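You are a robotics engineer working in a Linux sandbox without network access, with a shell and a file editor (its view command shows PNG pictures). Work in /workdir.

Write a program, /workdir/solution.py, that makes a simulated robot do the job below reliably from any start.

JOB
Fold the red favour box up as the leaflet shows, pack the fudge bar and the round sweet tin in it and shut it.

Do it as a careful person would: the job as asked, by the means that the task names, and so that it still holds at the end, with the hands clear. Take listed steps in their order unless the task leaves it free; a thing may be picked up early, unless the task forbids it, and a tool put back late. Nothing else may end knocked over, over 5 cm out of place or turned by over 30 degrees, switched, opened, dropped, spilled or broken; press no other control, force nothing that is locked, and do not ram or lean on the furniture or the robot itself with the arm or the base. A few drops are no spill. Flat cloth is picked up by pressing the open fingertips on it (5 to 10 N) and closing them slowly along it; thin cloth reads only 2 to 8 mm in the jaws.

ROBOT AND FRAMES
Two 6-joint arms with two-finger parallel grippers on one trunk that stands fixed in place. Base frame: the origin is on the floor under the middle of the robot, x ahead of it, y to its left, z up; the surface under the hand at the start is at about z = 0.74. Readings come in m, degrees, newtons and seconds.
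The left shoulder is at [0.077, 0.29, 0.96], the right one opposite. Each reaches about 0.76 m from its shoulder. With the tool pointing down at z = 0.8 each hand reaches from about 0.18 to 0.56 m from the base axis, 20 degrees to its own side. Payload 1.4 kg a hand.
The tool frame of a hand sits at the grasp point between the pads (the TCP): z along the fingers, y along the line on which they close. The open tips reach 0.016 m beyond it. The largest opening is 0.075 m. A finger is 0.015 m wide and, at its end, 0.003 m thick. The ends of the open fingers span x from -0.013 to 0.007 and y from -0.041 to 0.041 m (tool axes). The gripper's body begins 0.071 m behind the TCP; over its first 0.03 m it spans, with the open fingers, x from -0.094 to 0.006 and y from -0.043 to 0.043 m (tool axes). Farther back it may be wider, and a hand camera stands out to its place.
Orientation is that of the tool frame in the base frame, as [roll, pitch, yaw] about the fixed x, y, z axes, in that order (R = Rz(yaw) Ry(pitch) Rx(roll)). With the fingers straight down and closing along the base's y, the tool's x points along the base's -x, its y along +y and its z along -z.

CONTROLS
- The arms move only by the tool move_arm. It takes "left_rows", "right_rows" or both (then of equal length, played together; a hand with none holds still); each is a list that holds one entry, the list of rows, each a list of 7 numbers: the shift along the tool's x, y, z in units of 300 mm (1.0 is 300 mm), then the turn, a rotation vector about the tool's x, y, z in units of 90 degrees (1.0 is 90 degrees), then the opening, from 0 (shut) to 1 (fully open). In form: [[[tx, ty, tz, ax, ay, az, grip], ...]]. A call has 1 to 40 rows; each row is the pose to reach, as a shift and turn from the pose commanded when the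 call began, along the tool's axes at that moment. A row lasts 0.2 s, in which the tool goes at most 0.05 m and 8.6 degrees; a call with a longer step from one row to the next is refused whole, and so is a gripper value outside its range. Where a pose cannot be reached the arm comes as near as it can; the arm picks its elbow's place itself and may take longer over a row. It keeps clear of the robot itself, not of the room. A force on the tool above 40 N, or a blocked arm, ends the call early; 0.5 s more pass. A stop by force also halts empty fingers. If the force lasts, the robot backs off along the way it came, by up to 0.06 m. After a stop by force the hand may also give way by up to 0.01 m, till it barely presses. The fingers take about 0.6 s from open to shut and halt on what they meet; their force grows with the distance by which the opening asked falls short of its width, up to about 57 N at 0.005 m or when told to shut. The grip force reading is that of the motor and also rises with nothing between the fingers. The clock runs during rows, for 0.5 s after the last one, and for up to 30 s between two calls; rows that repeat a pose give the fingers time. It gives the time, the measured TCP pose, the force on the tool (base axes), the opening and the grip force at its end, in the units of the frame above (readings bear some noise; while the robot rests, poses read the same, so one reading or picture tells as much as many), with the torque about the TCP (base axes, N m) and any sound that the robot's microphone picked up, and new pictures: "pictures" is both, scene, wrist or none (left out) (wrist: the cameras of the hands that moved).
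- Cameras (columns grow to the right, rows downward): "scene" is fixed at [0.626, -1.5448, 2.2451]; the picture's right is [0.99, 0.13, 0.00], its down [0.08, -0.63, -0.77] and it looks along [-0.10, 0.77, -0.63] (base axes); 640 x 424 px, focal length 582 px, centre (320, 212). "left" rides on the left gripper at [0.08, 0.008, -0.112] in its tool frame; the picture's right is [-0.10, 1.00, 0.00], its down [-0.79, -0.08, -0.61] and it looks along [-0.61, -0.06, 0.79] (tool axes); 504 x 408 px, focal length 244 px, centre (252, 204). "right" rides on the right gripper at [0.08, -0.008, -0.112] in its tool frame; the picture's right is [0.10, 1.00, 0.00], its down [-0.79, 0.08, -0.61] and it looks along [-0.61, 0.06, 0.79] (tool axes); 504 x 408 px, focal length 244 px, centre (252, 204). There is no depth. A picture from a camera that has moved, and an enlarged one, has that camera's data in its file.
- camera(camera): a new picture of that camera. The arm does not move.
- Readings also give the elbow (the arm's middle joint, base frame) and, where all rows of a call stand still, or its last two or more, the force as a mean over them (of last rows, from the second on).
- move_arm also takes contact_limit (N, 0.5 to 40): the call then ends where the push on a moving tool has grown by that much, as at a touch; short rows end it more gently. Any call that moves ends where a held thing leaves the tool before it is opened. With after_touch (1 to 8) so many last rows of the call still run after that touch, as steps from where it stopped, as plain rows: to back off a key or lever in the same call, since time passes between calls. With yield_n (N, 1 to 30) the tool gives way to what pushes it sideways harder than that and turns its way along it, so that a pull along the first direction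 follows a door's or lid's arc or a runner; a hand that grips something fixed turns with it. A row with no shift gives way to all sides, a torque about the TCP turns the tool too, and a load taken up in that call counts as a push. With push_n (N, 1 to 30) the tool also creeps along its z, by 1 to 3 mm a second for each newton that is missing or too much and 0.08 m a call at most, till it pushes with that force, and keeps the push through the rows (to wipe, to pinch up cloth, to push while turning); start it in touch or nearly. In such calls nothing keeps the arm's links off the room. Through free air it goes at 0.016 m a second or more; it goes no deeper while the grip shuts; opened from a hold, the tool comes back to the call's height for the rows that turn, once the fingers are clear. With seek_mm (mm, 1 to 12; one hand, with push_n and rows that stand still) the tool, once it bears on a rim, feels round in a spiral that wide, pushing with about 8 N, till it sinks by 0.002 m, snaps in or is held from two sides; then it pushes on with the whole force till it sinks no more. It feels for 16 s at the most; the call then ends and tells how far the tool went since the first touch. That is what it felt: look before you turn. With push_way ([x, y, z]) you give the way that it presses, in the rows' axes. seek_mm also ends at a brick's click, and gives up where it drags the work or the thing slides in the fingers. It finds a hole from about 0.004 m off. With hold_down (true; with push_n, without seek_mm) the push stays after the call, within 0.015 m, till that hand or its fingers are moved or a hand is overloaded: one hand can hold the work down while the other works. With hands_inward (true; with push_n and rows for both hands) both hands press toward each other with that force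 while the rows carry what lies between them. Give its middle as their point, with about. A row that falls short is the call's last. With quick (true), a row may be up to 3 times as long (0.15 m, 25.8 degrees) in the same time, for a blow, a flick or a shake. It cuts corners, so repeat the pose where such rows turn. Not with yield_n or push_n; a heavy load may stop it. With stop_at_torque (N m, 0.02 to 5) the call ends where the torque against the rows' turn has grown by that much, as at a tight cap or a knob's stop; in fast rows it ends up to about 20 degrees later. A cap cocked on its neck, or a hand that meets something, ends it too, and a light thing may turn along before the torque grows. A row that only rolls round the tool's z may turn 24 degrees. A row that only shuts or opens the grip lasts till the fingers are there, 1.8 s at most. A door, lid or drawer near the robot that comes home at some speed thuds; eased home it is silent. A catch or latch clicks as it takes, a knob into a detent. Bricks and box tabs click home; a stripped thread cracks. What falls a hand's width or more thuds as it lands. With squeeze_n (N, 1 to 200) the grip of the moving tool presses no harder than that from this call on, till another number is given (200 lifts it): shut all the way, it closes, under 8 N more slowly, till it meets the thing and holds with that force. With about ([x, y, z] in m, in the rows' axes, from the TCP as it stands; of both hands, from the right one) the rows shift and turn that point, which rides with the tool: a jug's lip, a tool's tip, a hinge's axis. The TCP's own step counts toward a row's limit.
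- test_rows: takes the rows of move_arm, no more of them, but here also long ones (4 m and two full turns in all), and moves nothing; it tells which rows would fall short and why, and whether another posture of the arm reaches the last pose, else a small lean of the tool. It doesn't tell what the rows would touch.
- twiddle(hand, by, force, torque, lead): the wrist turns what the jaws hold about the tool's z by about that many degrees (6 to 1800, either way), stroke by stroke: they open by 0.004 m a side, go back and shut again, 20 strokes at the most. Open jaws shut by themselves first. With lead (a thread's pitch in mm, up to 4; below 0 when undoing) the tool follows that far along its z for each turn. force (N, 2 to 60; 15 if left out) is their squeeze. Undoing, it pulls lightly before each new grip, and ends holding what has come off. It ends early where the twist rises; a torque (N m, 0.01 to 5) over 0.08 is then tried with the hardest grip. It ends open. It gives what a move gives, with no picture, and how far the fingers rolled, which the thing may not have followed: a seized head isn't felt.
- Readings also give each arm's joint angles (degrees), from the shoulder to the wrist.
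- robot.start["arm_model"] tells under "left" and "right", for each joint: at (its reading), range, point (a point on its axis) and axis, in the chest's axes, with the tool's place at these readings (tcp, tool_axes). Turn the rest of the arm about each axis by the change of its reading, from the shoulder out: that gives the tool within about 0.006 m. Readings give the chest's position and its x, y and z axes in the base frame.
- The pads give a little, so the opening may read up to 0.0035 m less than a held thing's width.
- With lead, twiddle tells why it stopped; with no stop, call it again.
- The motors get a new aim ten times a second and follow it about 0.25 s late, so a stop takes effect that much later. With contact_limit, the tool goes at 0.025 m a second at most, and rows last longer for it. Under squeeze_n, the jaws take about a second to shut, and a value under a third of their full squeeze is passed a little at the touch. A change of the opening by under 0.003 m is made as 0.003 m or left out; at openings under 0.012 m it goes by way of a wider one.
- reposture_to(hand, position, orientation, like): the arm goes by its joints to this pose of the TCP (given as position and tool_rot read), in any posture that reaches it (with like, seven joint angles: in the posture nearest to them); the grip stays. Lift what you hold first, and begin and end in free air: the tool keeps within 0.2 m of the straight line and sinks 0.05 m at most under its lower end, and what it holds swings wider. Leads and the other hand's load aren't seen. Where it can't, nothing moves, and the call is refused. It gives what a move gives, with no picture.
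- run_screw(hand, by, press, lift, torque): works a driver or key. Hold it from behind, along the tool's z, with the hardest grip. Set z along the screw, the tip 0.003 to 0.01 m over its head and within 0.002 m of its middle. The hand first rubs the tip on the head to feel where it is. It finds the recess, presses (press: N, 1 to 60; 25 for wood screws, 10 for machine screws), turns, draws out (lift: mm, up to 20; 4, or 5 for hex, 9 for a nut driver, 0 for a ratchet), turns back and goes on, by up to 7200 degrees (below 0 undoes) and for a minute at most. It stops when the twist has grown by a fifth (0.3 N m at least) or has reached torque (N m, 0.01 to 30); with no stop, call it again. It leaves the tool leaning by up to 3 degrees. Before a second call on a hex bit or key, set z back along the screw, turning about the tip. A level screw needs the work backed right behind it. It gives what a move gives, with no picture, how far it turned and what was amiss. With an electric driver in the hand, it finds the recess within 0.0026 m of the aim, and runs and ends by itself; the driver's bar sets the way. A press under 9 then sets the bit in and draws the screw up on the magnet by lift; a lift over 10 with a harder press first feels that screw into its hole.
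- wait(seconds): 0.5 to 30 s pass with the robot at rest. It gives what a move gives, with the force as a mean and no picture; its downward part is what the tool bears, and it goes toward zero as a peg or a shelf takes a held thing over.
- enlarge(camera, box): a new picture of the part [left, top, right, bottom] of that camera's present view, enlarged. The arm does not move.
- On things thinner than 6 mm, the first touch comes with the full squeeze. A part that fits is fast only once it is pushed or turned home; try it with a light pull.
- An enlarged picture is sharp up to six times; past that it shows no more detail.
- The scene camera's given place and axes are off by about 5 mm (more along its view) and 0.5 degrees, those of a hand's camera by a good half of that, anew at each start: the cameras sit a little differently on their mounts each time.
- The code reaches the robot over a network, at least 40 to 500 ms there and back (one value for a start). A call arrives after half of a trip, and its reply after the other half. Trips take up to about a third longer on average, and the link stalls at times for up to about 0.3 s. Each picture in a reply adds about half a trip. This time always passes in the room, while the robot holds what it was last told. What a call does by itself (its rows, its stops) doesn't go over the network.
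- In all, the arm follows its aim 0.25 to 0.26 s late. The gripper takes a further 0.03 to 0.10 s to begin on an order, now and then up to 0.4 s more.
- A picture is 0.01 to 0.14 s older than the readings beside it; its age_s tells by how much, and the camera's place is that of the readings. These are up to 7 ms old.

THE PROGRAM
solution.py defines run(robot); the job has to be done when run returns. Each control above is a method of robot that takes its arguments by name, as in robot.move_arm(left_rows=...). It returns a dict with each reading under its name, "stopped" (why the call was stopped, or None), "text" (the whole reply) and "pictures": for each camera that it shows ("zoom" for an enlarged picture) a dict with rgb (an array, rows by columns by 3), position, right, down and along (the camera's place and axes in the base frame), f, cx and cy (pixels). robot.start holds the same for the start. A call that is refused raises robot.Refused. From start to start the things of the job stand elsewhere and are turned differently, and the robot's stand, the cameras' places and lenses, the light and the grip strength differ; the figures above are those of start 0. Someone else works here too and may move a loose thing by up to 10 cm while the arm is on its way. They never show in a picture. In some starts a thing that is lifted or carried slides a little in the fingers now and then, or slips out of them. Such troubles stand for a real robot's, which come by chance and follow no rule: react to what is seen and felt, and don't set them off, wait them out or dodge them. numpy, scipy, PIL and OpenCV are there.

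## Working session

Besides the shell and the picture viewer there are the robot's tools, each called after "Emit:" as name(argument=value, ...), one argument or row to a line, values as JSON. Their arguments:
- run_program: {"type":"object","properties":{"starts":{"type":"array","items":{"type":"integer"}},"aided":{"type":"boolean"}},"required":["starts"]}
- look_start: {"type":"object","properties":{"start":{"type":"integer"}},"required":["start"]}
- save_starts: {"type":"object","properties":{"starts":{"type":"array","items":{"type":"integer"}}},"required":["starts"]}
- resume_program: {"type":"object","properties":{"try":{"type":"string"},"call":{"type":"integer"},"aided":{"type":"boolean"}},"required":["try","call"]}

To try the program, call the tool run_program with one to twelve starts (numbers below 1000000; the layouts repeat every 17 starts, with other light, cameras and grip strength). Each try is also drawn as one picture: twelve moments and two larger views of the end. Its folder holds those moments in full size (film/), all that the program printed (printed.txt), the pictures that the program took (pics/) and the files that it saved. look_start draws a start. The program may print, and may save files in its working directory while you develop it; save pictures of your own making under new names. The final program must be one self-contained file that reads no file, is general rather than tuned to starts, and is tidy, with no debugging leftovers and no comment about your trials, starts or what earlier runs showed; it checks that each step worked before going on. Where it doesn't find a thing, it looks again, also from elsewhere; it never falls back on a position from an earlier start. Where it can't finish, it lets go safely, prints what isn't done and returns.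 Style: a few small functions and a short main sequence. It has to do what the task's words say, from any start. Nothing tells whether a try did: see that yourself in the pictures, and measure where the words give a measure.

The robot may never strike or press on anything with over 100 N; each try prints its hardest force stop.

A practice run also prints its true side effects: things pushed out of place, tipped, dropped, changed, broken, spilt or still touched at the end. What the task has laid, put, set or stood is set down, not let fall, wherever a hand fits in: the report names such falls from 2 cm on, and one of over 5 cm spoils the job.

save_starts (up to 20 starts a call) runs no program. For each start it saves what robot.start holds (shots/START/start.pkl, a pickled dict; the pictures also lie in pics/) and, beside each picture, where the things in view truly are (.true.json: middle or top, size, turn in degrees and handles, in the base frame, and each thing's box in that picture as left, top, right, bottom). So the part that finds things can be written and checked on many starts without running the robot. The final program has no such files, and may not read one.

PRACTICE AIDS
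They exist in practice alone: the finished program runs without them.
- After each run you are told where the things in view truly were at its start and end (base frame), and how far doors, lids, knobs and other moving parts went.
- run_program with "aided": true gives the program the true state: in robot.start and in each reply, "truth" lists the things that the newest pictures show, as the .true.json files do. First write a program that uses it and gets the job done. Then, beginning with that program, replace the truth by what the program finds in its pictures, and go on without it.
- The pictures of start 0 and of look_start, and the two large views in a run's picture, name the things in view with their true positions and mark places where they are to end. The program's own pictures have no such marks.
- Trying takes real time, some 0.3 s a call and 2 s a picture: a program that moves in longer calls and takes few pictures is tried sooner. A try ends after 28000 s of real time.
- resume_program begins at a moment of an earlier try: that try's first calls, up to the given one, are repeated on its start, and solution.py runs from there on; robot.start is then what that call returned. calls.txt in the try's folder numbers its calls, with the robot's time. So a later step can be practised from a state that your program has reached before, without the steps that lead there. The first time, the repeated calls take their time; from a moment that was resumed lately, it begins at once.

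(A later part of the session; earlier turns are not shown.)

```bash
cd /workdir/dev; python3 - <<'EOF'
s=open('exp.py').read()
s=s[:s.index('def st_drag')]
s+='''def st_front(rig):
    a=rig.left;H=rig.hinge('front wall');x=-.06;lean=15
    def P(roll,w): return H@pose((x,-.005,CARD/2),roll*X)@hand_at((0,0,0),(-sin(lean),0,-cos(lean)),X,pt(w))
    pt=lambda w:(.004,w/2,TIP)
    a.travel(pose(.05*Z)@P(-1.6,JAWS));see(a)
    a.move([pose(.008*Z)@P(-1.6,JAWS)]);a.trim();show(a,'hover',pt(JAWS))
    a.move([P(-1.6,JAWS)]*2,force=[0*Z,-12*Z],point=pt(.05))
    w=.07
    for k in range(5):
        a.move([P(-1.6,w)],force=-16*Z,point=pt(.05),jaws=0,squeeze_n=16 if k<2 else 25);w=a.width;show(a,'squeeze',pt(w))
        if w<.01: break
        a.move([P(r,w) for r in(5,25,45)],force=-22*Z,point=pt(w));show(a,'rolled',pt(a.width))
        a.move([P(45,JAWS),P(20,JAWS),P(0,JAWS)],force=-16*Z,point=pt(JAWS),jaws=JAWS,pace=.035);show(a,'back',pt(JAWS));w=max(.01,w-.01)
    a.move([P(0,.003)],force=-8*Z,jaws=0,squeeze_n=200);show(a,'grip')
    H=rig.hinge('front wall');G=a.tool;H[:3,3]+=H[:3,1]*apply(inv(H)@G,(0,0,TIP))[1]
    a.move([H@pose(turn=r*X)@inv(H)@G for r in(15,32)],force=-10*Z);show(a,'over');zoom(rig)
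    a.move([G],force=-3*Z);show(a,'up');a.move([G],jaws=.04);show(a,'open');a.move([G],jaws=0);show(a,'shut')
'''
open('exp.py','w').write(s)
EOF
python3 go.py local 15 cal,front mu=.55 | tail -22 | cut -c1-170;python3 go.py local 15 cal,front mu=1.0 | tail -22 | cut -c1-170
```

```text
5 see r 234 261 [340.  249.2] -38.6 true [346 249 0 -38 0]
7 see r 245 285 [338.7 249.5] -38.1 true [346 249 0 -38 0]
9 see r 162 167 [336.6 249.9] -37.7 true [346 249 0 -38 0]
12 see l 158 163 [343.4 248.8] -37.7 true [346 249 0 -38 0]
14 see l 211 236 [343.7 247.9] -37.8 true [346 249 0 -38 0]
16 see l 160 175 [343.6 248.9] -37.8 true [346 249 0 -38 0]
MARK cal 16 t=31 [346 249 0 -38 0]
18 see l 128 144 [343.7 249. ] -37.8 true [346 249 0 -38 0]
20 hover l tip 60 -62 9 err 0 0 0 F 3 0 7 w75.0/0 [346 249 0 -38 0] 
22 squeeze l tip 57 -68 0 err -3 -3 -1 F -7 -7 19 w62.3/16 [346 249 0 -38 0] fw:2 Lf+/f=25 Lf-/fw=18 Lf+/fw=30
23 rolled l tip 58 -65 2 err -2 19 -22 F -10 -12 7 w-1.0/16 [347 251 -0 -38 0] Lf+/fw=34 Lf-/fw=24 Lf+/f=3
24 back l tip 58 -65 0 err -2 -3 -1 F 12 2 11 w74.9/1 [347 251 -0 -38 0] Lf+/f=20 Lf+/fw=5
25 squeeze l tip 60 -94 0 err 0 -5 -1 F -6 -3 19 w-1.1/16 [347 251 0 -38 0] fw:-0 Lf+/f=9 Lf+/fw=13 Lf-/fw=21
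26 grip l tip 62 -73 1 err -2 -10 -1 F -12 -7 8 w-1.8/48 [351 257 -0 -37 0] Lf+/fw=11 Lf-/fw=9
27 over l tip 62 -71 2 err 0 2 1 F -11 -8 18 w-1.9/47 [351 257 0 -37 0] Lf+/fw=13 Lf-/fw=2
28 up l tip 62 -71 1 err 0 2 0 F 12 5 -1 w-1.8/48 [351 256 -0 -37 0] Lf+/fw=14 Lf-/fw=3
29 open l tip 63 -74 2 err 1 -1 1 F 9 1 1 w40.0/0 [353 259 -0 -37 0] Lf+/fw=10 Lf-/fw=1
30 shut l tip 63 -74 2 err 1 -1 1 F 9 1 1 w-1.8/48 [353 259 -0 -37 0] 
MARK front 30 t=50 [353 259 -0 -37 0]
 real 24s
7 see r 245 285 [338.7 249.5] -38.1 true [346 249 0 -38 0]
9 see r 162 167 [336.6 249.9] -37.7 true [346 249 0 -38 0]
12 see l 158 163 [343.4 248.8] -37.7 true [346 249 0 -38 0]
14 see l 211 236 [343.7 247.9] -37.8 true [346 249 0 -38 0]
16 see l 160 175 [343.6 248.9] -37.8 true [346 249 0 -38 0]
MARK cal 16 t=31 [346 249 0 -38 0]
18 see l 128 144 [343.7 249. ] -37.8 true [346 249 0 -38 0]
20 hover l tip 60 -62 9 err 0 0 0 F 3 0 7 w75.0/0 [346 249 0 -38 0] 
22 squeeze l tip 57 -64 0 err -3 -1 -1 F -6 -6 17 w67.6/16 [346 248 0 -38 0] Lf+/f=28 Lf-/fw=18
23 rolled l tip 58 -65 2 err -2 21 -24 F -10 -11 6 w-1.0/16 [346 249 -0 -38 0] Lf+/f=29 Lf-/fw=21 Lf+/fw=1
24 back l tip 59 -65 0 err -1 -3 -1 F 12 2 10 w75.0/0 [346 249 -0 -38 0] Lf+/f=20
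25 squeeze l tip 58 -68 0 err -2 -10 -2 F -6 -10 25 w64.7/16 [345 248 0 -38 0] Lf+/f=34 Lf-/fw=20
26 rolled l tip 58 -65 2 err -2 20 -23 F -10 -12 7 w-1.0/16 [343 249 -0 -38 0] Lf+/f=34 Lf-/fw=20 Lf+/fw=6
27 back l tip 58 -65 0 err -2 -3 -1 F 12 2 10 w75.0/0 [343 249 -0 -38 0] Lf+/f=20
28 squeeze l tip 58 -95 0 err -2 -5 -1 F -5 -3 21 w-1.4/25 [342 248 0 -38 0] Lf+/f=13 Lf+/fw=23 Lf-/fw=25
29 grip l tip 62 -73 1 err -2 -10 -1 F -12 -7 8 w-1.8/48 [352 264 0 -37 0] Lf+/fw=12 Lf-/fw=11
30 over l tip 62 -71 2 err 0 2 1 F -11 -8 18 w-1.9/47 [353 265 0 -37 0] Lf+/fw=13 Lf-/fw=3
31 up l tip 62 -71 1 err 0 2 0 F 12 5 -1 w-1.8/48 [353 265 0 -37 0] Lf+/fw=14 Lf-/fw=3
32 open l tip 64 -76 3 err 2 -3 1 F 9 0 1 w40.0/0 [360 275 -0 -36 0] Lf+/fw=8 Lf-/fw=1
33 shut l tip 63 -74 2 err 2 -1 1 F 9 1 1 w-1.8/48 [360 275 -0 -36 0] Lf+/fw=2
MARK front 33 t=55 [360 275 -0 -36 0]
 real 23s
```

```bash
cd /workdir/dev; cat > dbg.py <<'EOF'
exec(open('/workdir/dev/exp.py').read())
def st_dbg(rig):
    import mujoco
    s=rig.robot;s.m.opt.noslip_iterations=NS;s.m.opt.impratio=IR
    if MC: s.m.opt.disableflags|=mujoco.mjtDisableBit.mjDSBL_NATIVECCD
    a=rig.left;H=rig.hinge('front wall');x=-.06;lean=15
    def P(roll,w): return H@pose((x,-.005,CARD/2),roll*X)@hand_at((0,0,0),(-sin(lean),0,-cos(lean)),X,pt(w))
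    pt=lambda w:(.004,w/2,TIP)
    a.travel(pose(.05*Z)@P(-1.6,JAWS))
    a.move([pose(.008*Z)@P(-1.6,JAWS)]);a.trim()
    a.move([P(-1.6,JAWS)]*2,force=[0*Z,-12*Z],point=pt(.05))
    a.move([P(-1.6,.07)],force=-16*Z,point=pt(.05),jaws=0,squeeze_n=16);w=a.width
    def hook(s):
        o='';f=np.zeros(6)
        for i,c in enumerate(s.d.contact):
            n=[s.m.geom(g).name for g in c.geom]
            if any(k.startswith('Lf-') for k in n):
                mujoco.mj_contactForce(s.m,s.d,i,f);W=inv(s.body('front wall'));o+=f" {n[0][:3]} {apply(W,c.pos)*1000} n{W[:3,:3]@c.frame[:3]} f{f[:3]} d{c.dist*1000:.2f}"
        print(np.degrees(s.d.qpos[s.ci[0]]).round(1),o)
    s.hook=hook;hook(s)
    a.move([P(r,w) for r in(5,25,45)],force=-22*Z,point=pt(w));s.hook=None
EOF
for o in "NS=4;IR=10;MC=0" "NS=0;IR=200;MC=0"; do python3 go.py local 15 dbg from=cal exp=dbg.py set="$o" | cut -c1-230; done
```

```text
1.0  fro [  57.4 -131.3   -1.4] n[-0. -1. -0.] f[17.8 -0.4  0.1] d-0.23
1.0  fro [  57.4 -131.3   -1.4] n[-0. -1. -0.] f[17.8 -0.3  0.1] d-0.23
2.5  fro [  57.3 -131.3   -1.4] n[ 0. -1. -0.] f[18.  -0.9 -0.8] d-0.23
5.8  fro [  57.2 -131.3   -1.4] n[-0. -1. -0.] f[17.8 -1.5 -1.5] d-0.23
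9.6  fro [  57.2 -131.3   -1.4] n[-0. -1. -0.] f[18.4 -2.5 -1.3] d-0.23
13.6  fro [  57.2 -131.3   -1.4] n[ 0. -1. -0.] f[19.3 -3.2 -1.1] d-0.24
17.6  fro [  57.1 -131.3   -1.4] n[ 0. -1. -0.] f[20.  -4.  -1.1] d-0.24
21.6  fro [  57.2 -131.3   -1.4] n[ 0. -1. -0.] f[20.7 -4.8 -1.2] d-0.24
-0.2 
-0.2 
-0.2 
-0.2 
0.4 
0.4 
MARK dbg 22 t=40 [346 249 0 -38 0]
 real 3s
0.8  fro [  57.1 -131.3   -1.4] n[-0. -1. -0.] f[17.5 -0.3 -0.2] d-0.22
0.8  fro [  57.1 -131.3   -1.4] n[ 0. -1. -0.] f[17.5 -0.3 -0.2] d-0.22
2.1  fro [  57.  -131.3   -1.4] n[ 0. -1. -0.] f[17.5 -0.8 -1.6] d-0.22
5.5  fro [  56.9 -131.3   -1.4] n[ 0. -1. -0.] f[17.6 -1.5 -2.2] d-0.22
9.4  fro [  56.9 -131.3   -1.4] n[ 0. -1. -0.] f[18.2 -2.3 -2.4] d-0.23
13.5  fro [  56.8 -131.3   -1.4] n[ 0. -1. -0.] f[19.  -3.1 -2.3] d-0.23
17.6  fro [  56.8 -131.3   -1.4] n[ 0. -1. -0.] f[19.9 -3.9 -2.2] d-0.24
21.7  fro [  56.7 -131.3   -1.4] n[-0. -1. -0.] f[20.6 -4.7 -2.3] d-0.24
0.5 
-0.0 
-0.0 
-0.0 
0.0 
0.0 
MARK dbg 22 t=40 [346 249 -0 -38 0]
 real 3s
```

```bash
cd /workdir/dev; sed -i 's/    s.hook=hook;hook(s)/    ms=mujoco.mj_step;cnt=[0]\n    def st(m,d,n):\n        for _ in range(n):\n            ms(m,d)\n            if abs(d.qvel[s.ci[0]-1])>.8 and cnt[0]<8: hook(s);cnt[0]+=1\n    mujoco.mj_step=st/' dbg.py; python3 go.py local 15 dbg from=cal exp=dbg.py set="NS=0;IR=200;MC=0" | cut -c1-230
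```

```text
23.2  fro [  56.7 -131.3   -1.4] n[-0. -1. -0.] f[ 6.7 -3.7 -1.1] d-0.24
23.0  fro [  58.3 -131.3   -1.4] n[ 0. -1. -0.] f[ 4.  -4.  -0.7] d-0.13
22.1 
20.9 
19.5 
18.2 
17.0 
15.8 
MARK dbg 22 t=40 [346 249 -0 -38 0]
 real 3s
```

```bash
cd /workdir/dev; python3 go.py real 15 front from=cal
```

```text
resume try 020_start15 call 16
```

Emit:
resume_program(
  try="020_start15",
  call=16,
  aided=true,
)

```text
start 15: the program ran to its end; ended at 81 s after 26 calls; force stops 0; side effects: favour front is still touched; picture: runs/023_start15/film.png
truly, at the start (base frame, m): red favour box middle [0.346, 0.249, 0.741], turned -38.0 degrees; fudge bar middle [0.623, -0.015, 0.758], turned -164.0 degrees; red favour box inside top [0.348, 0.252, 0.743], turned -38.0 degrees; round sweet tin middle [0.645, -0.118, 0.759], turned -168.0 degrees; water jug middle [0.531, -0.629, 0.865], turned 135.0 degrees; red favour box left outer wall middle [0.235, 0.335, 0.741], turned to 0.0 degrees (shut 90.0, open 0.0); red favour box front wall middle [0.286, 0.171, 0.741], turned to 0.0 degrees (shut 90.0, open 0.0); red favour box left front ear middle [0.18, 0.254, 0.741], turned to -0.0 degrees (shut 90.0, open 0.0); red favour box left wall top middle [0.206, 0.357, 0.741], turned to 0.0 degrees (shut 90.0, open 0.0); red favour box back wall middle [0.407, 0.327, 0.741], turned to -0.0 degrees (shut 90.0, open 0.0); red favour box left back ear middle [0.299, 0.409, 0.741], turned to 0.0 degrees (shut 90.0, open 0.0); red favour box left inner wall middle [0.178, 0.379, 0.741], turned to 0.0 degrees (shut 90.0, open 0.0); red favour box right outer wall middle [0.457, 0.163, 0.741], turned to 0.0 degrees (shut 90.0, open 0.0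); red favour box right front ear middle [0.393, 0.089, 0.741], turned to -0.0 degrees (shut 90.0, open 0.0); red favour box right back ear middle [0.513, 0.244, 0.741], turned to 0.0 degrees (shut 90.0, open 0.0); red favour box lid middle [0.466, 0.404, 0.741], turned to 0.0 degrees (shut 90.0, open 0.0)
truly, at the end (base frame, m): red favour box middle [0.342, 0.25, 0.741], turned -36.0 degrees; fudge bar middle [0.623, -0.015, 0.758], turned -164.0 degrees; red favour box inside top [0.344, 0.253, 0.743], turned -36.0 degrees; round sweet tin middle [0.645, -0.118, 0.759], turned -168.0 degrees; red favour box front wall middle [0.303, 0.196, 0.774], turned to 89.9 degrees (shut 90.0, open 0.0); red favour box right front ear middle [0.413, 0.117, 0.773], turned to 0.0 degrees (shut 90.0, open 0.0); red favour box right outer wall middle [0.457, 0.168, 0.742], turned to 0.1 degrees (shut 90.0, open 0.0); red favour box right wall top middle [0.486, 0.147, 0.742], turned to -0.1 degrees (shut 90.0, open 0.0); red favour box right inner wall middle [0.514, 0.126, 0.742], turned to -0.0 degrees (shut 90.0, open 0.0); red favour box back wall middle [0.4, 0.331, 0.742], turned to 0.0 degrees (shut 90.0, open 0.0); red favour box right back ear middle [0.509, 0.251, 0.742], turned to 0.3 degrees (shut 90.0, open 0.0); red favour box left front ear middle [0.194, 0.275, 0.773], turned to 0.0 degrees (shut 90.0, open 0.0); red favour box left outer wall middle [0.228, 0.332, 0.742], turned to 0.0 degrees (shut 90.0, open 0.0); red favour box left wall top middle [0.199, 0.353, 0.742], turned to -0.0 degrees (shut 90.0, open 0.0); red favour box left back ear middle [0.29, 0.408, 0.742], turned to 0.1 degrees (shut 90.0, open 0.0); red favour box lid middle [0.457, 0.41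, 0.742], turned to -0.0 degrees (shut 90.0, open 0.0)
truly, parts that move: red favour box left outer wall turns from 90 (shut) to 0 (open) degrees: 0 at the start, 0 to 0.3 on the way, 0 at the end; red favour box front wall turns from 90 (shut) to 0 (open) degrees: 0 at the start, 0 to 121.7 on the way, 89.9 at the end; red favour box left front ear turns from 90 (shut) to 0 (open) degrees: -0 at the start, -0 to -0 on the way, 0 at the end; red favour box left wall top turns from 90 (shut) to 0 (open) degrees: 0 at the start, 0 to 0 on the way, -0 at the end; red favour box back wall turns from 90 (shut) to 0 (open) degrees: -0 at the start, -0.1 to 0.4 on the way, 0 at the end; red favour box left back ear turns from 90 (shut) to 0 (open) degrees: 0 at the start, 0 to 0.1 on the way, 0.1 at the end; red favour box left inner wall turns from 90 (shut) to 0 (open) degrees: 0 at the start, 0 to 0 on the way, -0 at the end; red favour box right outer wall turns from 90 (shut) to 0 (open) degrees: 0 at the start, 0 to 0.8 on the way, 0.1 at the end
```

```bash
cd /workdir/dev; ./last.sh 3
```

```text
/workdir/runs/023_start15
18 see l 120 145 [345.  242.9] -38.2 true [346 249 -0 -38 0]
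20 hover l tip 65 -61 10 err 5 1 0 F -3 -1 1 w75.0/0 [346 249 -0 -38 0] 
22 squeeze l tip 55 -64 -1 err -5 -2 -3 F -2 -2 11 w68.8/9 [346 248 1 -38 0] 
23 rolled l tip 54 -65 0 err -6 0 -4 F 0 -4 14 w60.5/14 [346 249 -0 -37 0] fw:46 
24 back l tip 55 -69 -1 err -6 -7 -3 F 0 -1 11 w74.8/0 [346 249 1 -37 0] fw:15 
25 squeeze l tip 54 -68 -2 err -6 -8 -3 F -2 -5 19 w60.5/10 [346 249 1 -37 0] 
26 rolled l tip 54 -64 0 err -6 -2 -2 F -1 -4 16 w59.5/13 [346 249 -0 -37 0] fw:59 
27 back l tip 54 -69 -1 err -6 -7 -2 F 0 -1 15 w74.2/0 [346 249 1 -37 0] fw:21 
28 squeeze l tip 55 -69 -1 err -5 -11 -2 F -2 -6 19 w58.6/21 [345 248 1 -37 0] 
29 rolled l tip 54 -67 4 err -6 -4 1 F 3 2 21 w52.2/21 [345 248 -0 -37 0] fw:68 
30 back l tip 56 -67 -1 err -4 -6 -2 F 1 -2 9 w74.9/0 [346 250 1 -37 0] fw:32 
31 squeeze l tip 56 -66 -1 err -4 -10 -3 F -2 -1 7 w58.7/0 [345 248 1 -37 0] 
32 rolled l tip 57 -66 7 err -3 1 0 F -2 4 24 w41.9/24 [345 248 1 -37 0] fw:84 
33 back l tip 57 -65 0 err -4 -4 -2 F 0 1 4 w75.0/0 [347 253 1 -37 0] fw:39 
34 squeeze l tip 56 -66 -1 err -4 -3 -3 F 0 -2 11 w44.7/1 [345 250 1 -38 0] fw:45 
35 rolled l tip 56 -59 0 err -4 17 -16 F 1 -6 17 w5.0/28 [349 254 1 -38 0] fw:122 
36 back l tip 57 -63 -1 err -4 -1 -2 F 1 2 5 w75.0/0 [349 255 1 -38 0] fw:61 
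37 grip l tip 61 -68 0 err -3 -5 -2 F -1 -3 6 w2.1/50 [342 248 -0 -37 0] fw:91 
38 over l tip 60 -64 0 err 0 5 0 F 1 -2 17 w2.3/50 [344 250 -0 -37 0] fw:119 
40 up l tip 60 -68 1 err -1 1 1 F 4 0 5 w2.1/50 [342 251 -0 -37 0] fw:91 
41 open l tip 60 -72 2 err -1 -4 1 F -1 -1 1 w40.0/0 [345 254 1 -36 0] fw:64 
42 shut l tip 61 -66 2 err 0 2 1 F 0 0 2 w2.2/50 [342 250 -0 -36 0] fw:90 
MARK front 42 t=81 [342 250 -0 -36 0] fw:90
```

```bash
cd /workdir/dev
cat >> exp.py <<'EOF'
def sync(rig,off):
    t=rig.tracker;t.state[:2]=tbox()[:2,3]+off;t.state[5]=turn_of(tbox())[2];t.state[ANGLES]=[tang(c) for c in CREASES]
def st_crease(rig):
    a,b=rig.left,rig.right;off=np.array([-.001,-.006]);sync(rig,off)
    G=pose((.36,.12,TABLE+CARD/2),-55*Z);a.move([G@inv(rig.box)@a.tool],pace=.012);show(a,'carried');sync(rig,off)
    H=rig.hinge('front wall');G=a.goal
    def free(tag):
        a.move([G]);a.move([pose(H[:3,1]*.028)@G],jaws=JAWS);show(a,tag)
    free('free0');a.move([G],jaws=0);a.move([G],force=-5*Z)
    a.move([H@pose(turn=r*X)@inv(H)@G for r in(15,32)],force=-12*Z);show(a,'over');rig.call('wait',seconds=12);show(a,'waited')
    free('free1');rig.call('wait',seconds=6);show(a,'waited');sync(rig,off)
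    a.shift(.09*Z);see(a,1);B=rig.box
    T=B@hand_at((0.0,.1,CARD/2),(.3,-.4,-1),-X)
    a.travel(pose(.05*Z)@T,jaws=0);a.move([T,T],force=[0*Z,-26*Z]);show(a,'hold')
    H=rig.hinge('front wall')
    def Q(ang,r=.054): return H@hand_at(apply(pose(turn=ang*X),(-.04,r,-.004)),(0,-sin(l:=np.interp(ang,[40,90,150],[55,35,5])),-cos(l)),-X)
    b.travel(Q(35,.06),jaws=0);see(b,1)
    last=35
    for ang in(90,120,140,160,175):
        A=np.linspace(last,ang,4)[1:];last=ang
        b.move([Q(k,.058-.008*k/175) for k in A],force=[H[:3,:3]@(0,-sin(k),cos(k))*np.interp(k,[60,120,175],[0,10,13]) for k in A]);show(b,ang)
    zoom(rig)
    b.move([Q(k) for k in(150,120,90,60,45)]);show(b,'off');rig.call('wait',seconds=3);show(b,'off')
EOF
cat > dbg.py <<'EOF'
exec(open('/workdir/dev/exp.py').read())
def st_fake(rig):
    a=rig.left;H=rig.hinge('front wall');rig.robot.set_angles({'front wall':90});rig.tracker.state[6]=90
    T=H@hand_at((-.06,0,.002),(-sin(15),0,-cos(15)),X);a.travel(pose(.08*Z)@T);a.move([T]);a.move([T],jaws=0)
EOF
python3 - <<'EOF'
s=open('sim.py').read()
s=s.replace("m.qpos_spring[s.ci]=np.clip(m.qpos_spring[s.ci],d.qpos[s.ci]-s.yld,d.qpos[s.ci]+s.yld)","m.qpos_spring[s.ci]=np.clip(m.qpos_spring[s.ci],.6*(d.qpos[s.ci]-s.yld),np.maximum(0,d.qpos[s.ci]+2*s.yld))").replace("yld=29","yld=20")
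open('sim.py','w').write(s)
EOF
python3 go.py local 15 fake,crease from=cal exp=dbg.py | cut -c1-200
```

```text
MARK fake 19 t=36 [346 248 0 -38 0] fw:90
20 carried l tip 119 -159 2 err -3 4 0 F -15 2 3 w2.3/57 [362 130 0 -54 0] Lf+/fw=83 Lf-/fw=84
22 free0 l tip 59 -94 2 err 0 0 0 F 14 3 -3 w75.0/0 [362 130 0 -55 0] Lf+/fw=69 Lf-/fw=67
25 over l tip 59 -60 3 err 0 5 1 F -12 -7 20 w2.2/57 [364 131 -0 -55 0] fw:119 Lf+/fw=362 Lf-/fw=74 Lf-mid/fw=57 Lf+/f=334
26 waited l tip 60 -54 3 err 1 11 1 F -5 4 24 w2.3/57 [367 134 -0 -54 0] Lf+/f=186 Lf+/fw=226 Lf-/fw=57 Lf-mid/fw=35
28 free1 l tip 59 -94 2 err 0 0 0 F 14 3 -3 w75.0/0 [362 129 0 -55 0] fw:90 Lf+/f=120 Lf+/fw=131 Lf-/fw=79 Lf-mid/fw=20
29 waited l tip 59 -94 2 err 1 0 0 F 14 3 -3 w75.0/0 [362 129 0 -55 0] 
31 see l 146 184 [363.9 121.6] -55.6 fw:90 true [362 129 0 -55 0] fw:89
33 hold l tip 1 103 1 err 1 3 0 F 1 2 31 w-1.9/47 [362 129 0 -55 0] Lf+/bw=21 Lf-/bw=6
  STOP force [42.  6. 53.]
Traceback (most recent call last):
  File "<string>", line 53, in st_crease
  File "/tmp/loc15/prog.py", line 516, in travel
    self.follow([(joints, self.preload, jaws) for joints in way])
    ~~~~~~~~~~~^^^^^^^^^^^^^^^^^^^^^^^^^^^^^^^^^^^^^^^^^^^^^^^^^^
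  File "/tmp/loc15/prog.py", line 472, in follow
    raise Failed(f"the {self.hand} hand was stopped on its way")
Failed: the right hand was stopped on its way

34  l tip 1 103 1 err 1 3 0 F 1 2 31 w-1.9/47 [362 129 0 -55 0] Lf+/bw=23 Lf-/bw=7 Rfore/b=84
34  r tip 60 -104 34 err 0 0 0 F 1 0 1 w-1.8/48 [362 129 0 -55 0] 
 real 19s
```

```bash
cd /workdir/dev; sed -i 's/impratio="10" noslip_iterations="4"/impratio="30"/' sim.py; sed -i 's/\[55,35,5\]/[30,25,5]/; s/G=pose((.36,.12,/G=pose((.385,.13,/' exp.py; python3 go.py local 15 cal mu=.8 q=1; python3 go.py local 15 fake,crease from=cal exp=dbg.py | cut -c1-200 | tail -12;  python3 go.py real 15 crease from=front
```

```text
Traceback (most recent call last):
  File "<string>", line 57, in st_crease
  File "/tmp/loc15/prog.py", line 447, in move
    self.follow(rows, **options)
    ~~~~~~~~~~~^^^^^^^^^^^^^^^^^
  File "/tmp/loc15/prog.py", line 472, in follow
    raise Failed(f"the {self.hand} hand was stopped on its way")
Failed: the right hand was stopped on its way

40  l tip 1 102 1 err 1 2 0 F 2 3 31 w-1.9/47 [385 138 -0 -55 0] fw:139 rfe:-2 lfe:-2 Rf+/fw=7 Rf-/fw=26 Lf+/bw=24 Lf-/bw=7
40  r tip 38 -19 37 err 0 0 0 F 1 -7 7 w-1.9/47 [385 138 -0 -55 0] 
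 real 12s
resume try 023_start15 call 42
```

```bash
cd /workdir/dev; sed -i 's/\[30,25,5\]/[30,25,22]/' exp.py; python3 go.py local 15 fake,crease from=cal exp=dbg.py | cut -c1-200 | tail -9;  python3 go.py real 15 crease from=front
```

```text
    self.follow(rows, **options)
    ~~~~~~~~~~~^^^^^^^^^^^^^^^^^
  File "/tmp/loc15/prog.py", line 472, in follow
    raise Failed(f"the {self.hand} hand was stopped on its way")
Failed: the right hand was stopped on its way

40  l tip 1 102 1 err 1 2 0 F 2 3 31 w-1.9/47 [385 138 -0 -55 0] fw:141 rfe:-4 lfe:-4 Rf+/fw=13 Rf-/fw=26 Lf+/bw=24 Lf-/bw=7
40  r tip 38 -17 36 err 0 0 0 F 0 -6 7 w-1.8/47 [385 138 -0 -55 0] 
 real 12s
resume try 023_start15 call 42
```

Emit:
resume_program(
  try="023_start15",
  call=42,
  aided=true,
)

```text
start 15: the program ran to its end; ended at 136 s after 24 calls; force stops 0; side effects: favour right board was pushed out of place; favour back is still touched; picture: runs/024_start15/film.png
truly, at the start (base frame, m): red favour box middle [0.346, 0.249, 0.741], turned -38.0 degrees; fudge bar middle [0.623, -0.015, 0.758], turned -164.0 degrees; red favour box inside top [0.348, 0.252, 0.743], turned -38.0 degrees; round sweet tin middle [0.645, -0.118, 0.759], turned -168.0 degrees; water jug middle [0.531, -0.629, 0.865], turned 135.0 degrees; red favour box left outer wall middle [0.235, 0.335, 0.741], turned to 0.0 degrees (shut 90.0, open 0.0); red favour box front wall middle [0.286, 0.171, 0.741], turned to 0.0 degrees (shut 90.0, open 0.0); red favour box left front ear middle [0.18, 0.254, 0.741], turned to -0.0 degrees (shut 90.0, open 0.0); red favour box left wall top middle [0.206, 0.357, 0.741], turned to 0.0 degrees (shut 90.0, open 0.0); red favour box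 back wall middle [0.407, 0.327, 0.741], turned to -0.0 degrees (shut 90.0, open 0.0); red favour box left back ear middle [0.299, 0.409, 0.741], turned to 0.0 degrees (shut 90.0, open 0.0); red favour box left inner wall middle [0.178, 0.379, 0.741], turned to 0.0 degrees (shut 90.0, open 0.0); red favour box right outer wall middle [0.457, 0.163, 0.741], turned to 0.0 degrees (shut 90.0, open 0.0); red favour box right front ear middle [0.393, 0.089, 0.741], turned to -0.0 degrees (shut 90.0, open 0.0); red favour box right back ear middle [0.513, 0.244, 0.741], turned to 0.0 degrees (shut 90.0, open 0.0); red favour box lid middle [0.466, 0.404, 0.741], turned to 0.0 degrees (shut 90.0, open 0.0)
truly, at the end (base frame, m): red favour box middle [0.388, 0.144, 0.742], turned -54.0 degrees; fudge bar middle [0.632, -0.069, 0.758], turned -150.0 degrees; red favour box inside top [0.391, 0.146, 0.743], turned -54.0 degrees; round sweet tin middle [0.678, -0.163, 0.759], turned -154.0 degrees; red favour box back wall middle [0.468, 0.202, 0.741], turned to -0.0 degrees (shut 90.0, open 0.0); red favour box front wall middle [0.33, 0.103, 0.774], turned to 82.4 degrees (shut 90.0, open 0.0); red favour box lid middle [0.547, 0.259, 0.742], turned to 0.1 degrees (shut 90.0, open 0.0); red favour box right front ear middle [0.405, -0.01, 0.772], turned to -10.4 degrees (shut 90.0, open 0.0); red favour box left back ear middle [0.388, 0.311, 0.742], turned to 0.1 degrees (shut 90.0, open 0.0); red favour box right back ear middle [0.546, 0.092, 0.742], turned to 0.6 degrees (shut 90.0, open 0.0); red favour box left lid wing middle [0.477, 0.358, 0.742], turned to 0.1 degrees (shut 90.0, open 0.0); red favour box right outer wall middle [0.47, 0.03, 0.742], turned to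 0.0 degrees (shut 90.0, open 0.0); red favour box right lid wing middle [0.619, 0.161, 0.742], turned to 0.6 degrees (shut 90.0, open 0.0); red favour box left outer wall middle [0.305, 0.258, 0.742], turned to 0.0 degrees (shut 90.0, open 0.0); red favour box right wall top middle [0.491, 0.0, 0.742], turned to -0.0 degrees (shut 90.0, open 0.0); red favour box left front ear middle [0.248, 0.209, 0.772], turned to -10.4 degrees (shut 90.0, open 0.0)
truly, parts that move: red favour box left outer wall turns from 90 (shut) to 0 (open) degrees: 0 at the start, 0 to 0.3 on the way, 0 at the end; red favour box front wall turns from 90 (shut) to 0 (open) degrees: 0 at the start, 0 to 148.5 on the way, 82.4 at the end; red favour box left front ear turns from 90 (shut) to 0 (open) degrees: -0 at the start, -23.5 to -0 on the way, -10.4 at the end; red favour box left wall top turns from 90 (shut) to 0 (open) degrees: 0 at the start, 0 to 0 on the way, -0 at the end; red favour box back wall turns from 90 (shut) to 0 (open) degrees: -0 at the start, -0.1 to 2.8 on the way, -0 at the end; red favour box left back ear turns from 90 (shut) to 0 (open) degrees: 0 at the start, 0 to 0.1 on the way, 0.1 at the end; red favour box left inner wall turns from 90 (shut) to 0 (open) degrees: 0 at the start, 0 to 0 on the way, 0 at the end; red favour box right outer wall turns from 90 (shut) to 0 (open) degrees: 0 at the start, 0 to 0.8 on the way, 0 at the end
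```

```bash
cd /workdir/dev; ./last.sh 3
```

```text
/workdir/runs/024_start15
43 carried l tip 140 -147 3 err 0 3 1 F -4 2 1 w2.1/49 [388 142 2 -53 1] 
45 free0 l tip 63 -100 3 err 0 3 1 F 3 2 0 w74.9/0 [387 142 1 -53 0] fw:64 
48 over l tip 60 -68 1 err -4 4 -5 F 1 -5 12 w2.3/50 [386 144 -0 -54 0] fw:118 
49 waited l tip 59 -68 1 err -4 4 -5 F 2 -3 11 w2.2/50 [386 144 -0 -54 0] 
51 free1 l tip 61 -101 2 err -2 2 0 F -2 0 2 w75.0/0 [388 144 1 -54 0] fw:68 
52 waited l tip 63 -101 2 err -1 2 0 F -2 1 0 w75.0/0 [388 144 1 -54 0] 
54 see l 104 143 [383.9 142.3] -53.1 fw:68 true [388 144 1 -54 0] fw:68
56 hold l tip -3 99 -2 err -3 -1 -3 F -1 0 23 w0.0/37 [388 144 1 -54 0] 
58 see r 110 208 [385.4 142.3] -53.5 fw:68 true [388 144 1 -54 0] fw:68
59 90 r tip 38 -61 60 err -1 11 6 F 2 -3 1 w0.0/39 [388 144 4 -54 3] fw:95 bw:3 
60 120 r tip 38 -37 50 err -2 8 2 F 1 -6 1 w0.0/39 [388 144 2 -54 1] fw:122 
61 140 r tip 37 -26 37 err -2 4 1 F 2 -6 6 w0.0/38 [388 144 -0 -54 0] fw:137 bw:-0 rfe:-2 
62 160 r tip 38 -23 29 err -1 -2 8 F -1 -12 26 w0.0/38 [388 144 -0 -54 0] fw:143 rfe:-10 
63 175 r tip 39 -23 18 err 0 -5 9 F -3 -14 35 w0.0/39 [388 144 -0 -54 0] fw:148 rfe:-23 
65 off r tip 43 -113 33 err 3 -5 -2 F -1 2 -1 w0.0/38 [388 144 1 -54 0] fw:82 rfe:-10 lfe:-24 
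66 off r tip 41 -110 35 err 1 -1 0 F 0 2 -1 w0.0/38 [388 144 1 -54 0] lfe:-10 
MARK crease 66 t=136 [388 144 1 -54 0] fw:82 rfe:-10 lfe:-10
```

```bash
cd /workdir/dev
cat >> exp.py <<'EOF'
def st_ear(rig):
    a,b=rig.left,rig.right;off=np.array([-.002,-.002]);sync(rig,off);c='right front ear'
    H=rig.hinge(c);Q=lambda k,r=.045:H@pose(turn=k*X)@hand_at((.034,r,-.005),(-1,0,.15),-Y)
    b.travel(pose(.06*Z)@Q(-28),jaws=0);b.move([Q(-28)]);last=-28
    for ang in(90,150,170,190):
        A=np.linspace(last,ang,6 if ang<160 else 3)[1:];last=ang
        b.move([Q(k) for k in A],force=[H[:3,:3]@(0,-sin(k),cos(k))*np.interp(k,[0,180],[0,3]) for k in A]);show(b,ang)
    b.move([Q(k) for k in(160,130,100,70)]);show(b,'off');b.shift(.08*Z);show(b,'off');sync(rig,off);see(b,1)
    a.move([a.tool,pose(.1*Z)@a.tool]);park(a)
    H=rig.hinge('front wall');G=lambda k:H@pose(turn=(k-90)*X)@hand_at((.035,0,.02),(-sin(15),0,-cos(15)),X)
    a.travel(pose(.08*Z)@G(82));a.move([G(82)])
    for hold in(0,30,30):
        a.move([G(85)],jaws=0);a.move([G(k) for k in(105,122)],force=-8*Z)
        if hold: rig.call('wait',seconds=hold)
        show(a,'held');a.move([G(100),G(82)]);a.move([G(82)],jaws=JAWS);show(a,'free')
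EOF
python3 go.py local 15 fake,crease from=cal exp=dbg.py set="exec(open('/workdir/dev/exp.py').read().replace('120,140,160,175','120,134'))" q=1;  python3 go.py local 15 ear from=crease | cut -c1-200;  python3 go.py real 15 ear from=crease
```

```text
Traceback (most recent call last):
  File "/tmp/loc15/prog.py", line 632, in run
    for name in TODO: globals()['st_'+name](rig);mark(rig,name)
                      ~~~~~~~~~~~~~~~~~~~~~^^^^^
  File "/tmp/loc15/prog.py", line 696, in st_ear
    b.travel(pose(.06*Z)@Q(-28),jaws=0);b.move([Q(-28)]);last=-28
    ~~~~~~~~^^^^^^^^^^^^^^^^^^^^^^^^^^^
  File "/tmp/loc15/prog.py", line 513, in travel
    raise Failed(f"the {self.hand} hand cannot reach its place")
Failed: the right hand cannot reach its place

40  l tip 8 102 1 err 1 2 0 F 0 2 31 w-1.9/47 [385 139 0 -55 0] 
40  r tip 45 -108 36 err 0 0 0 F -5 11 -3 w-1.8/48 [385 139 0 -55 0] 
 real 0s
resume try 024_start15 call 66
```

```bash
cd /workdir/dev; sed -i 's/hand_at((.034,r,-.005),(-1,0,.15),-Y)/pose((.034,r,-.005),-.4*(k-90)*X)@hand_at((0,0,0),(-1,0,.0),-Y)/' exp.py;  python3 go.py local 15 ear from=crease | cut -c1-200;  python3 go.py real 15 ear from=crease
```

```text
43 90 r tip 119 -43 15 err 8 -15 -18 F 6 0 10 w-1.9/47 [385 139 -0 -55 0] rfe:90 Lf+/bw=27 Lf-/bw=11 Rf+/rfe=6 Rf+mid/rfe=11
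44 150 r tip 80 -46 35 err 11 -7 1 F 6 2 -4 w-1.9/47 [379 145 0 -59 0] fw:86 rfe:127 Rf+mid/rfe=15 Lf+/bw=30 Lf-/bw=14 Rf+/rfe=8
45 170 r tip 72 -56 36 err 10 -2 2 F -5 36 4 w-1.9/47 [379 146 -0 -59 0] fw:80 rfe:141 Rf+/rfe=7 Lf+/bw=24 Lf-/bw=7
46 190 r tip 67 -66 37 err 8 3 3 F -6 29 4 w-1.9/47 [379 146 -0 -59 0] fw:73 rfe:151 Rf+/rfe=6 Lf+/bw=24 Lf-/bw=7
47 off r tip 125 -25 34 err 0 0 0 F 0 1 -3 w-1.8/48 [379 146 0 -59 0] fw:90 rfe:78 Rf+/rfe=8 Lf+/bw=23 Lf-/bw=7 Rf+mid/rfe=11
48 off r tip 127 -43 83 err 0 -2 -26 F -1 1 -4 w-1.8/48 [379 146 0 -59 0] Lf+/bw=23 Lf-/bw=7
49 see r 116 225 [377.4 142.8] -58.8 fw:90 rfe:78 true [379 146 0 -59 0] fw:90 rfe:78
  STOP force [-24.  -4.  36.]
Traceback (most recent call last):
  File "/tmp/loc15/prog.py", line 705, in st_ear
    a.move([G(85)],jaws=0);a.move([G(k) for k in(105,122)],force=-8*Z)
                           ~~~~~~^^^^^^^^^^^^^^^^^^^^^^^^^^^^^^^^^^^^^
  File "/tmp/loc15/prog.py", line 447, in move
    self.follow(rows, **options)
    ~~~~~~~~~~~^^^^^^^^^^^^^^^^^
  File "/tmp/loc15/prog.py", line 472, in follow
    raise Failed(f"the {self.hand} hand was stopped on its way")
Failed: the left hand was stopped on its way

55  l tip -32 -56 30 err 0 0 0 F 2 6 13 w18.5/57 [393 151 5 -58 4] fw:92 bw:4 Lf+/bw=23 Lf-/bw=7 Lf+mid/fw=1 Lf+/fw=90 Lf-/fw=84 Lf-mid/fw=87
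55  r tip 138 -34 86 err 0 -1 -26 F -1 1 -3 w-1.8/48 [393 151 5 -58 4] 
 real 10s
resume try 024_start15 call 66
```

```bash
cd /workdir/dev; python3 - <<'EOF'
s=open('sim.py').read()
s=s.replace("SECT=[(16,-5,4.7,0,2.2),(13,-7.5,6.1,0,2.5),(-15,-30,6.5,.5,7.5),(-43,-62,7,1.5,19),(-52,-94,7,2,20),(-71,-94,7,2,20)]","SECT=[(16,-5,4.7,0,2.2),(13,-7.5,6.1,0,2.5),(-71,-75,7,1.5,17.5),(-10,-24,5.5,2,5.4),(-43,-62,6,2.5,19),(-71,-62,6,3,20),(-43,-62,5,3,18),(-52,-94,5,3,20),(-71,-94,5,3,20)]").replace("((0,2,''),(2,3,'mid'),(3,5,'top'))","((0,2,''),(3,5,'mid'),(6,8,'top'))")
open('sim.py','w').write(s)
s=open('exp.py').read()
s=s.replace("Q=lambda k,r=.045:H@pose(turn=k*X)@pose((.034,r,-.005),-.4*(k-90)*X)@hand_at((0,0,0),(-1,0,.0),-Y)","Q=lambda k,r=.045:down(b,apply(H@pose(turn=k*X),(.034,r,-.005)),.6*(k-90),(np.interp(k,[90,170],[15,3]),0))")
open('exp.py','w').write(s)
EOF
python3 go.py local 15 cal mu=.8 q=1;python3 go.py local 15 fake,crease from=cal exp=dbg.py set="exec(open('/workdir/dev/exp.py').read().replace('120,140,160,175','120,134'))" q=1;  python3 go.py local 15 ear from=crease | cut -c1-200;  python3 go.py real 15 ear from=crease
```

```text
43 90 r tip 115 -23 33 err 5 -2 -1 F 7 -22 -1 w-1.9/47 [385 139 1 -55 1] rfe:88 Lf+/bw=24 Lf-/bw=8 Rf+/rfe=3
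44 150 r tip 84 -43 35 err 16 -3 1 F 11 -8 1 w-1.9/47 [385 139 -0 -55 0] fw:81 rfe:137 Rf+/rfe=8 Lf+/bw=24 Lf-/bw=8
45 170 r tip 76 -55 36 err 14 -1 2 F -2 26 0 w-1.9/47 [384 139 -0 -55 0] fw:76 rfe:152 Rf+/rfe=8 Lf+/bw=24 Lf-/bw=8
46 190 r tip 71 -65 35 err 12 5 1 F -3 25 -1 w-1.9/47 [384 139 0 -55 0] fw:70 rfe:160 Rf+/rfe=7 Lf+/bw=24 Lf-/bw=7
47 off r tip 125 -25 34 err 0 1 0 F -3 21 0 w-1.8/48 [384 139 0 -55 0] fw:90 rfe:84 Rf+/rfe=7 Lf+/bw=24 Lf-/bw=7
48 off r tip 125 -26 114 err 0 0 0 F 0 -7 -7 w-1.8/48 [384 139 0 -55 0] Lf+/bw=24 Lf-/bw=7
49 see r 154 242 [381.9 136.4] -55.3 fw:90 rfe:84 true [384 139 0 -55 0] fw:90 rfe:84
  STOP force [-27.  -1.  31.]
Traceback (most recent call last):
  File "/tmp/loc15/prog.py", line 705, in st_ear
    a.move([G(85)],jaws=0);a.move([G(k) for k in(105,122)],force=-8*Z)
                           ~~~~~~^^^^^^^^^^^^^^^^^^^^^^^^^^^^^^^^^^^^^
  File "/tmp/loc15/prog.py", line 447, in move
    self.follow(rows, **options)
    ~~~~~~~~~~~^^^^^^^^^^^^^^^^^
  File "/tmp/loc15/prog.py", line 472, in follow
    raise Failed(f"the {self.hand} hand was stopped on its way")
Failed: the left hand was stopped on its way

55  l tip -31 -51 27 err 0 0 0 F -1 -5 16 w6.8/57 [398 145 4 -54 3] fw:92 bw:3 Lf+/bw=24 Lf-/bw=7 Lf+/fw=76 Lf-/fw=83
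55  r tip 126 -25 116 err 0 0 0 F 0 -3 -5 w-1.8/48 [398 145 4 -54 3] 
 real 9s
resume try 024_start15 call 66
```

```bash
cd /workdir/dev; python3 - <<'EOF'
s=open('exp.py').read()
s=s[:s.index("    b.travel(pose(.06*Z)@Q(-28)")]+'''    b.travel(pose(.06*Z)@Q(-28),jaws=0);b.move([Q(-28)]);last=[-28]
    def go(ang,tag=''):
        A=np.linspace(last[0],ang,2+abs(ang-last[0])//22)[1:];up=ang>last[0];last[0]=ang
        b.move([Q(k,np.interp(k,[130,200],[.047,.062])) for k in A],force=[H[:3,:3]@(0,-sin(k),cos(k))*np.interp(k,[0,180],[0,3])*up for k in A]);show(b,f'{tag}{ang}')
    for hold in(0,0,0,30,30):
        go(130)
        if hold: rig.call('wait',seconds=hold);show(b,'held')
        go(45,'free')
    for k in(170,190,210,230): go(k)
    zoom(rig);go(60,'free');b.shift(.08*Z);sync(rig,off);see(b,1)
'''
open('exp.py','w').write(s)
EOF
python3 go.py local 15 ear from=crease | cut -c1-200 | tail -8;  python3 go.py real 15 ear from=crease
```

```text
55 170 r tip 67 -53 36 err 16 -1 2 F -2 28 1 w-1.9/47 [384 140 -0 -55 0] fw:77 rfe:153 Lf+/bw=24 Lf-/bw=7 Rf+/rfe=9
56 190 r tip 58 -66 36 err 13 6 2 F -4 26 -1 w-1.9/47 [382 140 0 -56 0] fw:73 rfe:166 Rf+/rfe=8 Lf+/bw=26 Lf-/bw=8
57 210 r tip 56 -77 37 err 7 16 3 F -5 25 -3 w-1.9/46 [382 140 1 -56 1] fw:69 rfe:177 Rf+/rfe=9 Lf+/bw=23 Lf-/bw=7
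58 230 r tip 58 -85 39 err -3 26 5 F -11 24 -1 w-1.9/46 [382 140 -0 -56 0] fw:62 Rf+/rfe=10 Lf+/bw=23 Lf-/bw=7
59 free60 r tip 133 -28 34 err 0 1 0 F -2 20 0 w-1.8/48 [382 140 0 -56 0] fw:90 rfe:95 Rf+/rfe=10 Lf+/bw=24 Lf-/bw=7
61 see r 141 219 [379.9 137.3] -56.1 fw:90 rfe:95 true [382 140 0 -56 0] fw:90 rfe:95
MARK ear 61 t=204 [382 140 0 -56 0] fw:90 rfe:95
 real 38s
resume try 024_start15 call 66
```

Emit:
resume_program(
  try="024_start15",
  call=66,
  aided=true,
)

```text
start 15: the program ran to its end; ended at 258 s after 22 calls; force stops 0; side effects: favour right board was pushed out of place; favour back is still touched; picture: runs/025_start15/film.png
truly, at the start (base frame, m): red favour box middle [0.346, 0.249, 0.741], turned -38.0 degrees; fudge bar middle [0.623, -0.015, 0.758], turned -164.0 degrees; red favour box inside top [0.348, 0.252, 0.743], turned -38.0 degrees; round sweet tin middle [0.645, -0.118, 0.759], turned -168.0 degrees; water jug middle [0.531, -0.629, 0.865], turned 135.0 degrees; red favour box left outer wall middle [0.235, 0.335, 0.741], turned to 0.0 degrees (shut 90.0, open 0.0); red favour box front wall middle [0.286, 0.171, 0.741], turned to 0.0 degrees (shut 90.0, open 0.0); red favour box left front ear middle [0.18, 0.254, 0.741], turned to -0.0 degrees (shut 90.0, open 0.0); red favour box left wall top middle [0.206, 0.357, 0.741], turned to 0.0 degrees (shut 90.0, open 0.0); red favour box back wall middle [0.407, 0.327, 0.741], turned to -0.0 degrees (shut 90.0, open 0.0); red favour box left back ear middle [0.299, 0.409, 0.741], turned to 0.0 degrees (shut 90.0, open 0.0); red favour box left inner wall middle [0.178, 0.379, 0.741], turned to 0.0 degrees (shut 90.0, open 0.0); red favour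 box right outer wall middle [0.457, 0.163, 0.741], turned to 0.0 degrees (shut 90.0, open 0.0); red favour box right front ear middle [0.393, 0.089, 0.741], turned to -0.0 degrees (shut 90.0, open 0.0); red favour box right back ear middle [0.513, 0.244, 0.741], turned to 0.0 degrees (shut 90.0, open 0.0); red favour box lid middle [0.466, 0.404, 0.741], turned to 0.0 degrees (shut 90.0, open 0.0)
truly, at the end (base frame, m): red favour box middle [0.388, 0.144, 0.742], turned -54.0 degrees; fudge bar middle [0.632, -0.069, 0.758], turned -150.0 degrees; red favour box inside top [0.391, 0.146, 0.743], turned -54.0 degrees; round sweet tin middle [0.678, -0.163, 0.759], turned -154.0 degrees; red favour box back wall middle [0.468, 0.202, 0.741], turned to -0.0 degrees (shut 90.0, open 0.0); red favour box lid middle [0.547, 0.259, 0.741], turned to 0.0 degrees (shut 90.0, open 0.0); red favour box right front ear middle [0.393, 0.025, 0.784], turned to 99.9 degrees (shut 90.0, open 0.0); red favour box left back ear middle [0.388, 0.31, 0.742], turned to 0.2 degrees (shut 90.0, open 0.0); red favour box right outer wall middle [0.47, 0.029, 0.742], turned to 0.0 degrees (shut 90.0, open 0.0); red favour box right wall top middle [0.491, 0.0, 0.742], turned to -0.0 degrees (shut 90.0, open 0.0); red favour box right back ear middle [0.546, 0.091, 0.742], turned to 0.5 degrees (shut 90.0, open 0.0); red favour box left lid wing middle [0.477, 0.358, 0.742], turned to 0.2 degrees (shut 90.0, open 0.0); red favour box right inner wall middle [0.511, -0.028, 0.742], turned to -0.0 degrees (shut 90.0, open 0.0); red favour box right lid wing middle [0.619, 0.161, 0.742], turned to 0.5 degrees (shut 90.0, open 0.0); red favour box left outer wall middle [0.305, 0.258, 0.742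], turned to 0.0 degrees (shut 90.0, open 0.0); red favour box front wall middle [0.316, 0.093, 0.766], turned to 49.0 degrees (shut 90.0, open 0.0)
truly, parts that move: red favour box left outer wall turns from 90 (shut) to 0 (open) degrees: 0 at the start, 0 to 0.2 on the way, 0 at the end; red favour box front wall turns from 90 (shut) to 0 (open) degrees: 0 at the start, 0 to 148.5 on the way, 49 at the end; red favour box left front ear turns from 90 (shut) to 0 (open) degrees: -0 at the start, -0 to -0 on the way, -0 at the end; red favour box left wall top turns from 90 (shut) to 0 (open) degrees: 0 at the start, 0 to 0 on the way, -0 at the end; red favour box back wall turns from 90 (shut) to 0 (open) degrees: -0 at the start, -0 to 2.8 on the way, -0 at the end; red favour box left back ear turns from 90 (shut) to 0 (open) degrees: 0 at the start, 0 to 0.2 on the way, 0.2 at the end; red favour box left inner wall turns from 90 (shut) to 0 (open) degrees: 0 at the start, 0 to 0 on the way, 0 at the end; red favour box right outer wall turns from 90 (shut) to 0 (open) degrees: 0 at the start, 0 to 0.7 on the way, 0 at the end
```

```bash
cd /workdir/dev; ./last.sh 3
```

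```text
/workdir/runs/025_start15
69 130 r tip 77 -33 39 err -2 -1 0 F 1 2 0 w0.0/38 [388 144 -0 -54 0] rfe:131 
70 free45 r tip 142 -44 36 err 0 -3 -2 F 1 4 -1 w0.0/38 [388 144 -0 -54 0] fw:76 rfe:66 
71 130 r tip 75 -34 39 err -3 -2 1 F 1 -4 1 w0.0/39 [388 144 -0 -54 0] fw:74 rfe:126 
72 free45 r tip 141 -44 37 err -1 -2 -1 F 0 4 -1 w0.0/39 [388 144 -0 -54 0] fw:72 rfe:69 
73 130 r tip 75 -33 39 err -4 -1 0 F 0 -5 0 w0.0/39 [388 144 -0 -54 0] fw:70 rfe:125 
74 free45 r tip 141 -43 35 err -1 -1 -3 F 0 5 -1 w0.0/38 [388 144 -0 -54 0] rfe:70 
75 130 r tip 76 -33 39 err -3 -1 0 F 2 -5 0 w0.0/39 [388 144 -0 -54 0] rfe:123 
76 held r tip 75 -34 38 err -3 -2 0 F 0 0 0 w0.0/39 [388 144 -0 -54 0] 
77 free45 r tip 142 -43 36 err 0 -2 -2 F 1 3 0 w0.0/38 [388 144 -0 -54 0] rfe:70 
78 130 r tip 76 -33 39 err -3 -1 0 F 1 -5 1 w0.0/38 [388 144 -0 -54 0] rfe:123 
79 held r tip 76 -34 38 err -3 -2 0 F 0 -1 0 w0.0/38 [388 144 -0 -54 0] 
80 free45 r tip 141 -44 36 err -1 -3 -2 F 1 4 -1 w0.0/39 [388 144 1 -54 0] rfe:71 
81 170 r tip 50 -64 33 err -1 -8 -3 F -1 6 -1 w0.0/39 [388 144 -0 -54 0] fw:68 rfe:169 
82 190 r tip 48 -82 31 err 3 -5 -2 F -1 4 0 w0.0/39 [388 144 -0 -54 0] fw:48 rfe:172 
83 210 r tip 52 -99 29 err 3 -2 -1 F -1 5 0 w0.0/38 [388 144 -0 -54 0] fw:30 
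84 230 r tip 66 -121 26 err 5 -6 -1 F -2 4 0 w0.0/38 [388 144 -0 -54 0] fw:20 
86 free60 r tip 132 -35 37 err 0 -2 -2 F 0 2 -1 w0.0/39 [388 144 1 -54 0] fw:49 rfe:100 
88 see r 120 177 [385.4 143.1] -53.7 fw:49 rfe:100 lfe:-10 true [388 144 1 -54 0] fw:49 rfe:100 lfe:-10
MARK ear 88 t=258 [388 144 1 -54 0] fw:49 rfe:100 lfe:-10
```

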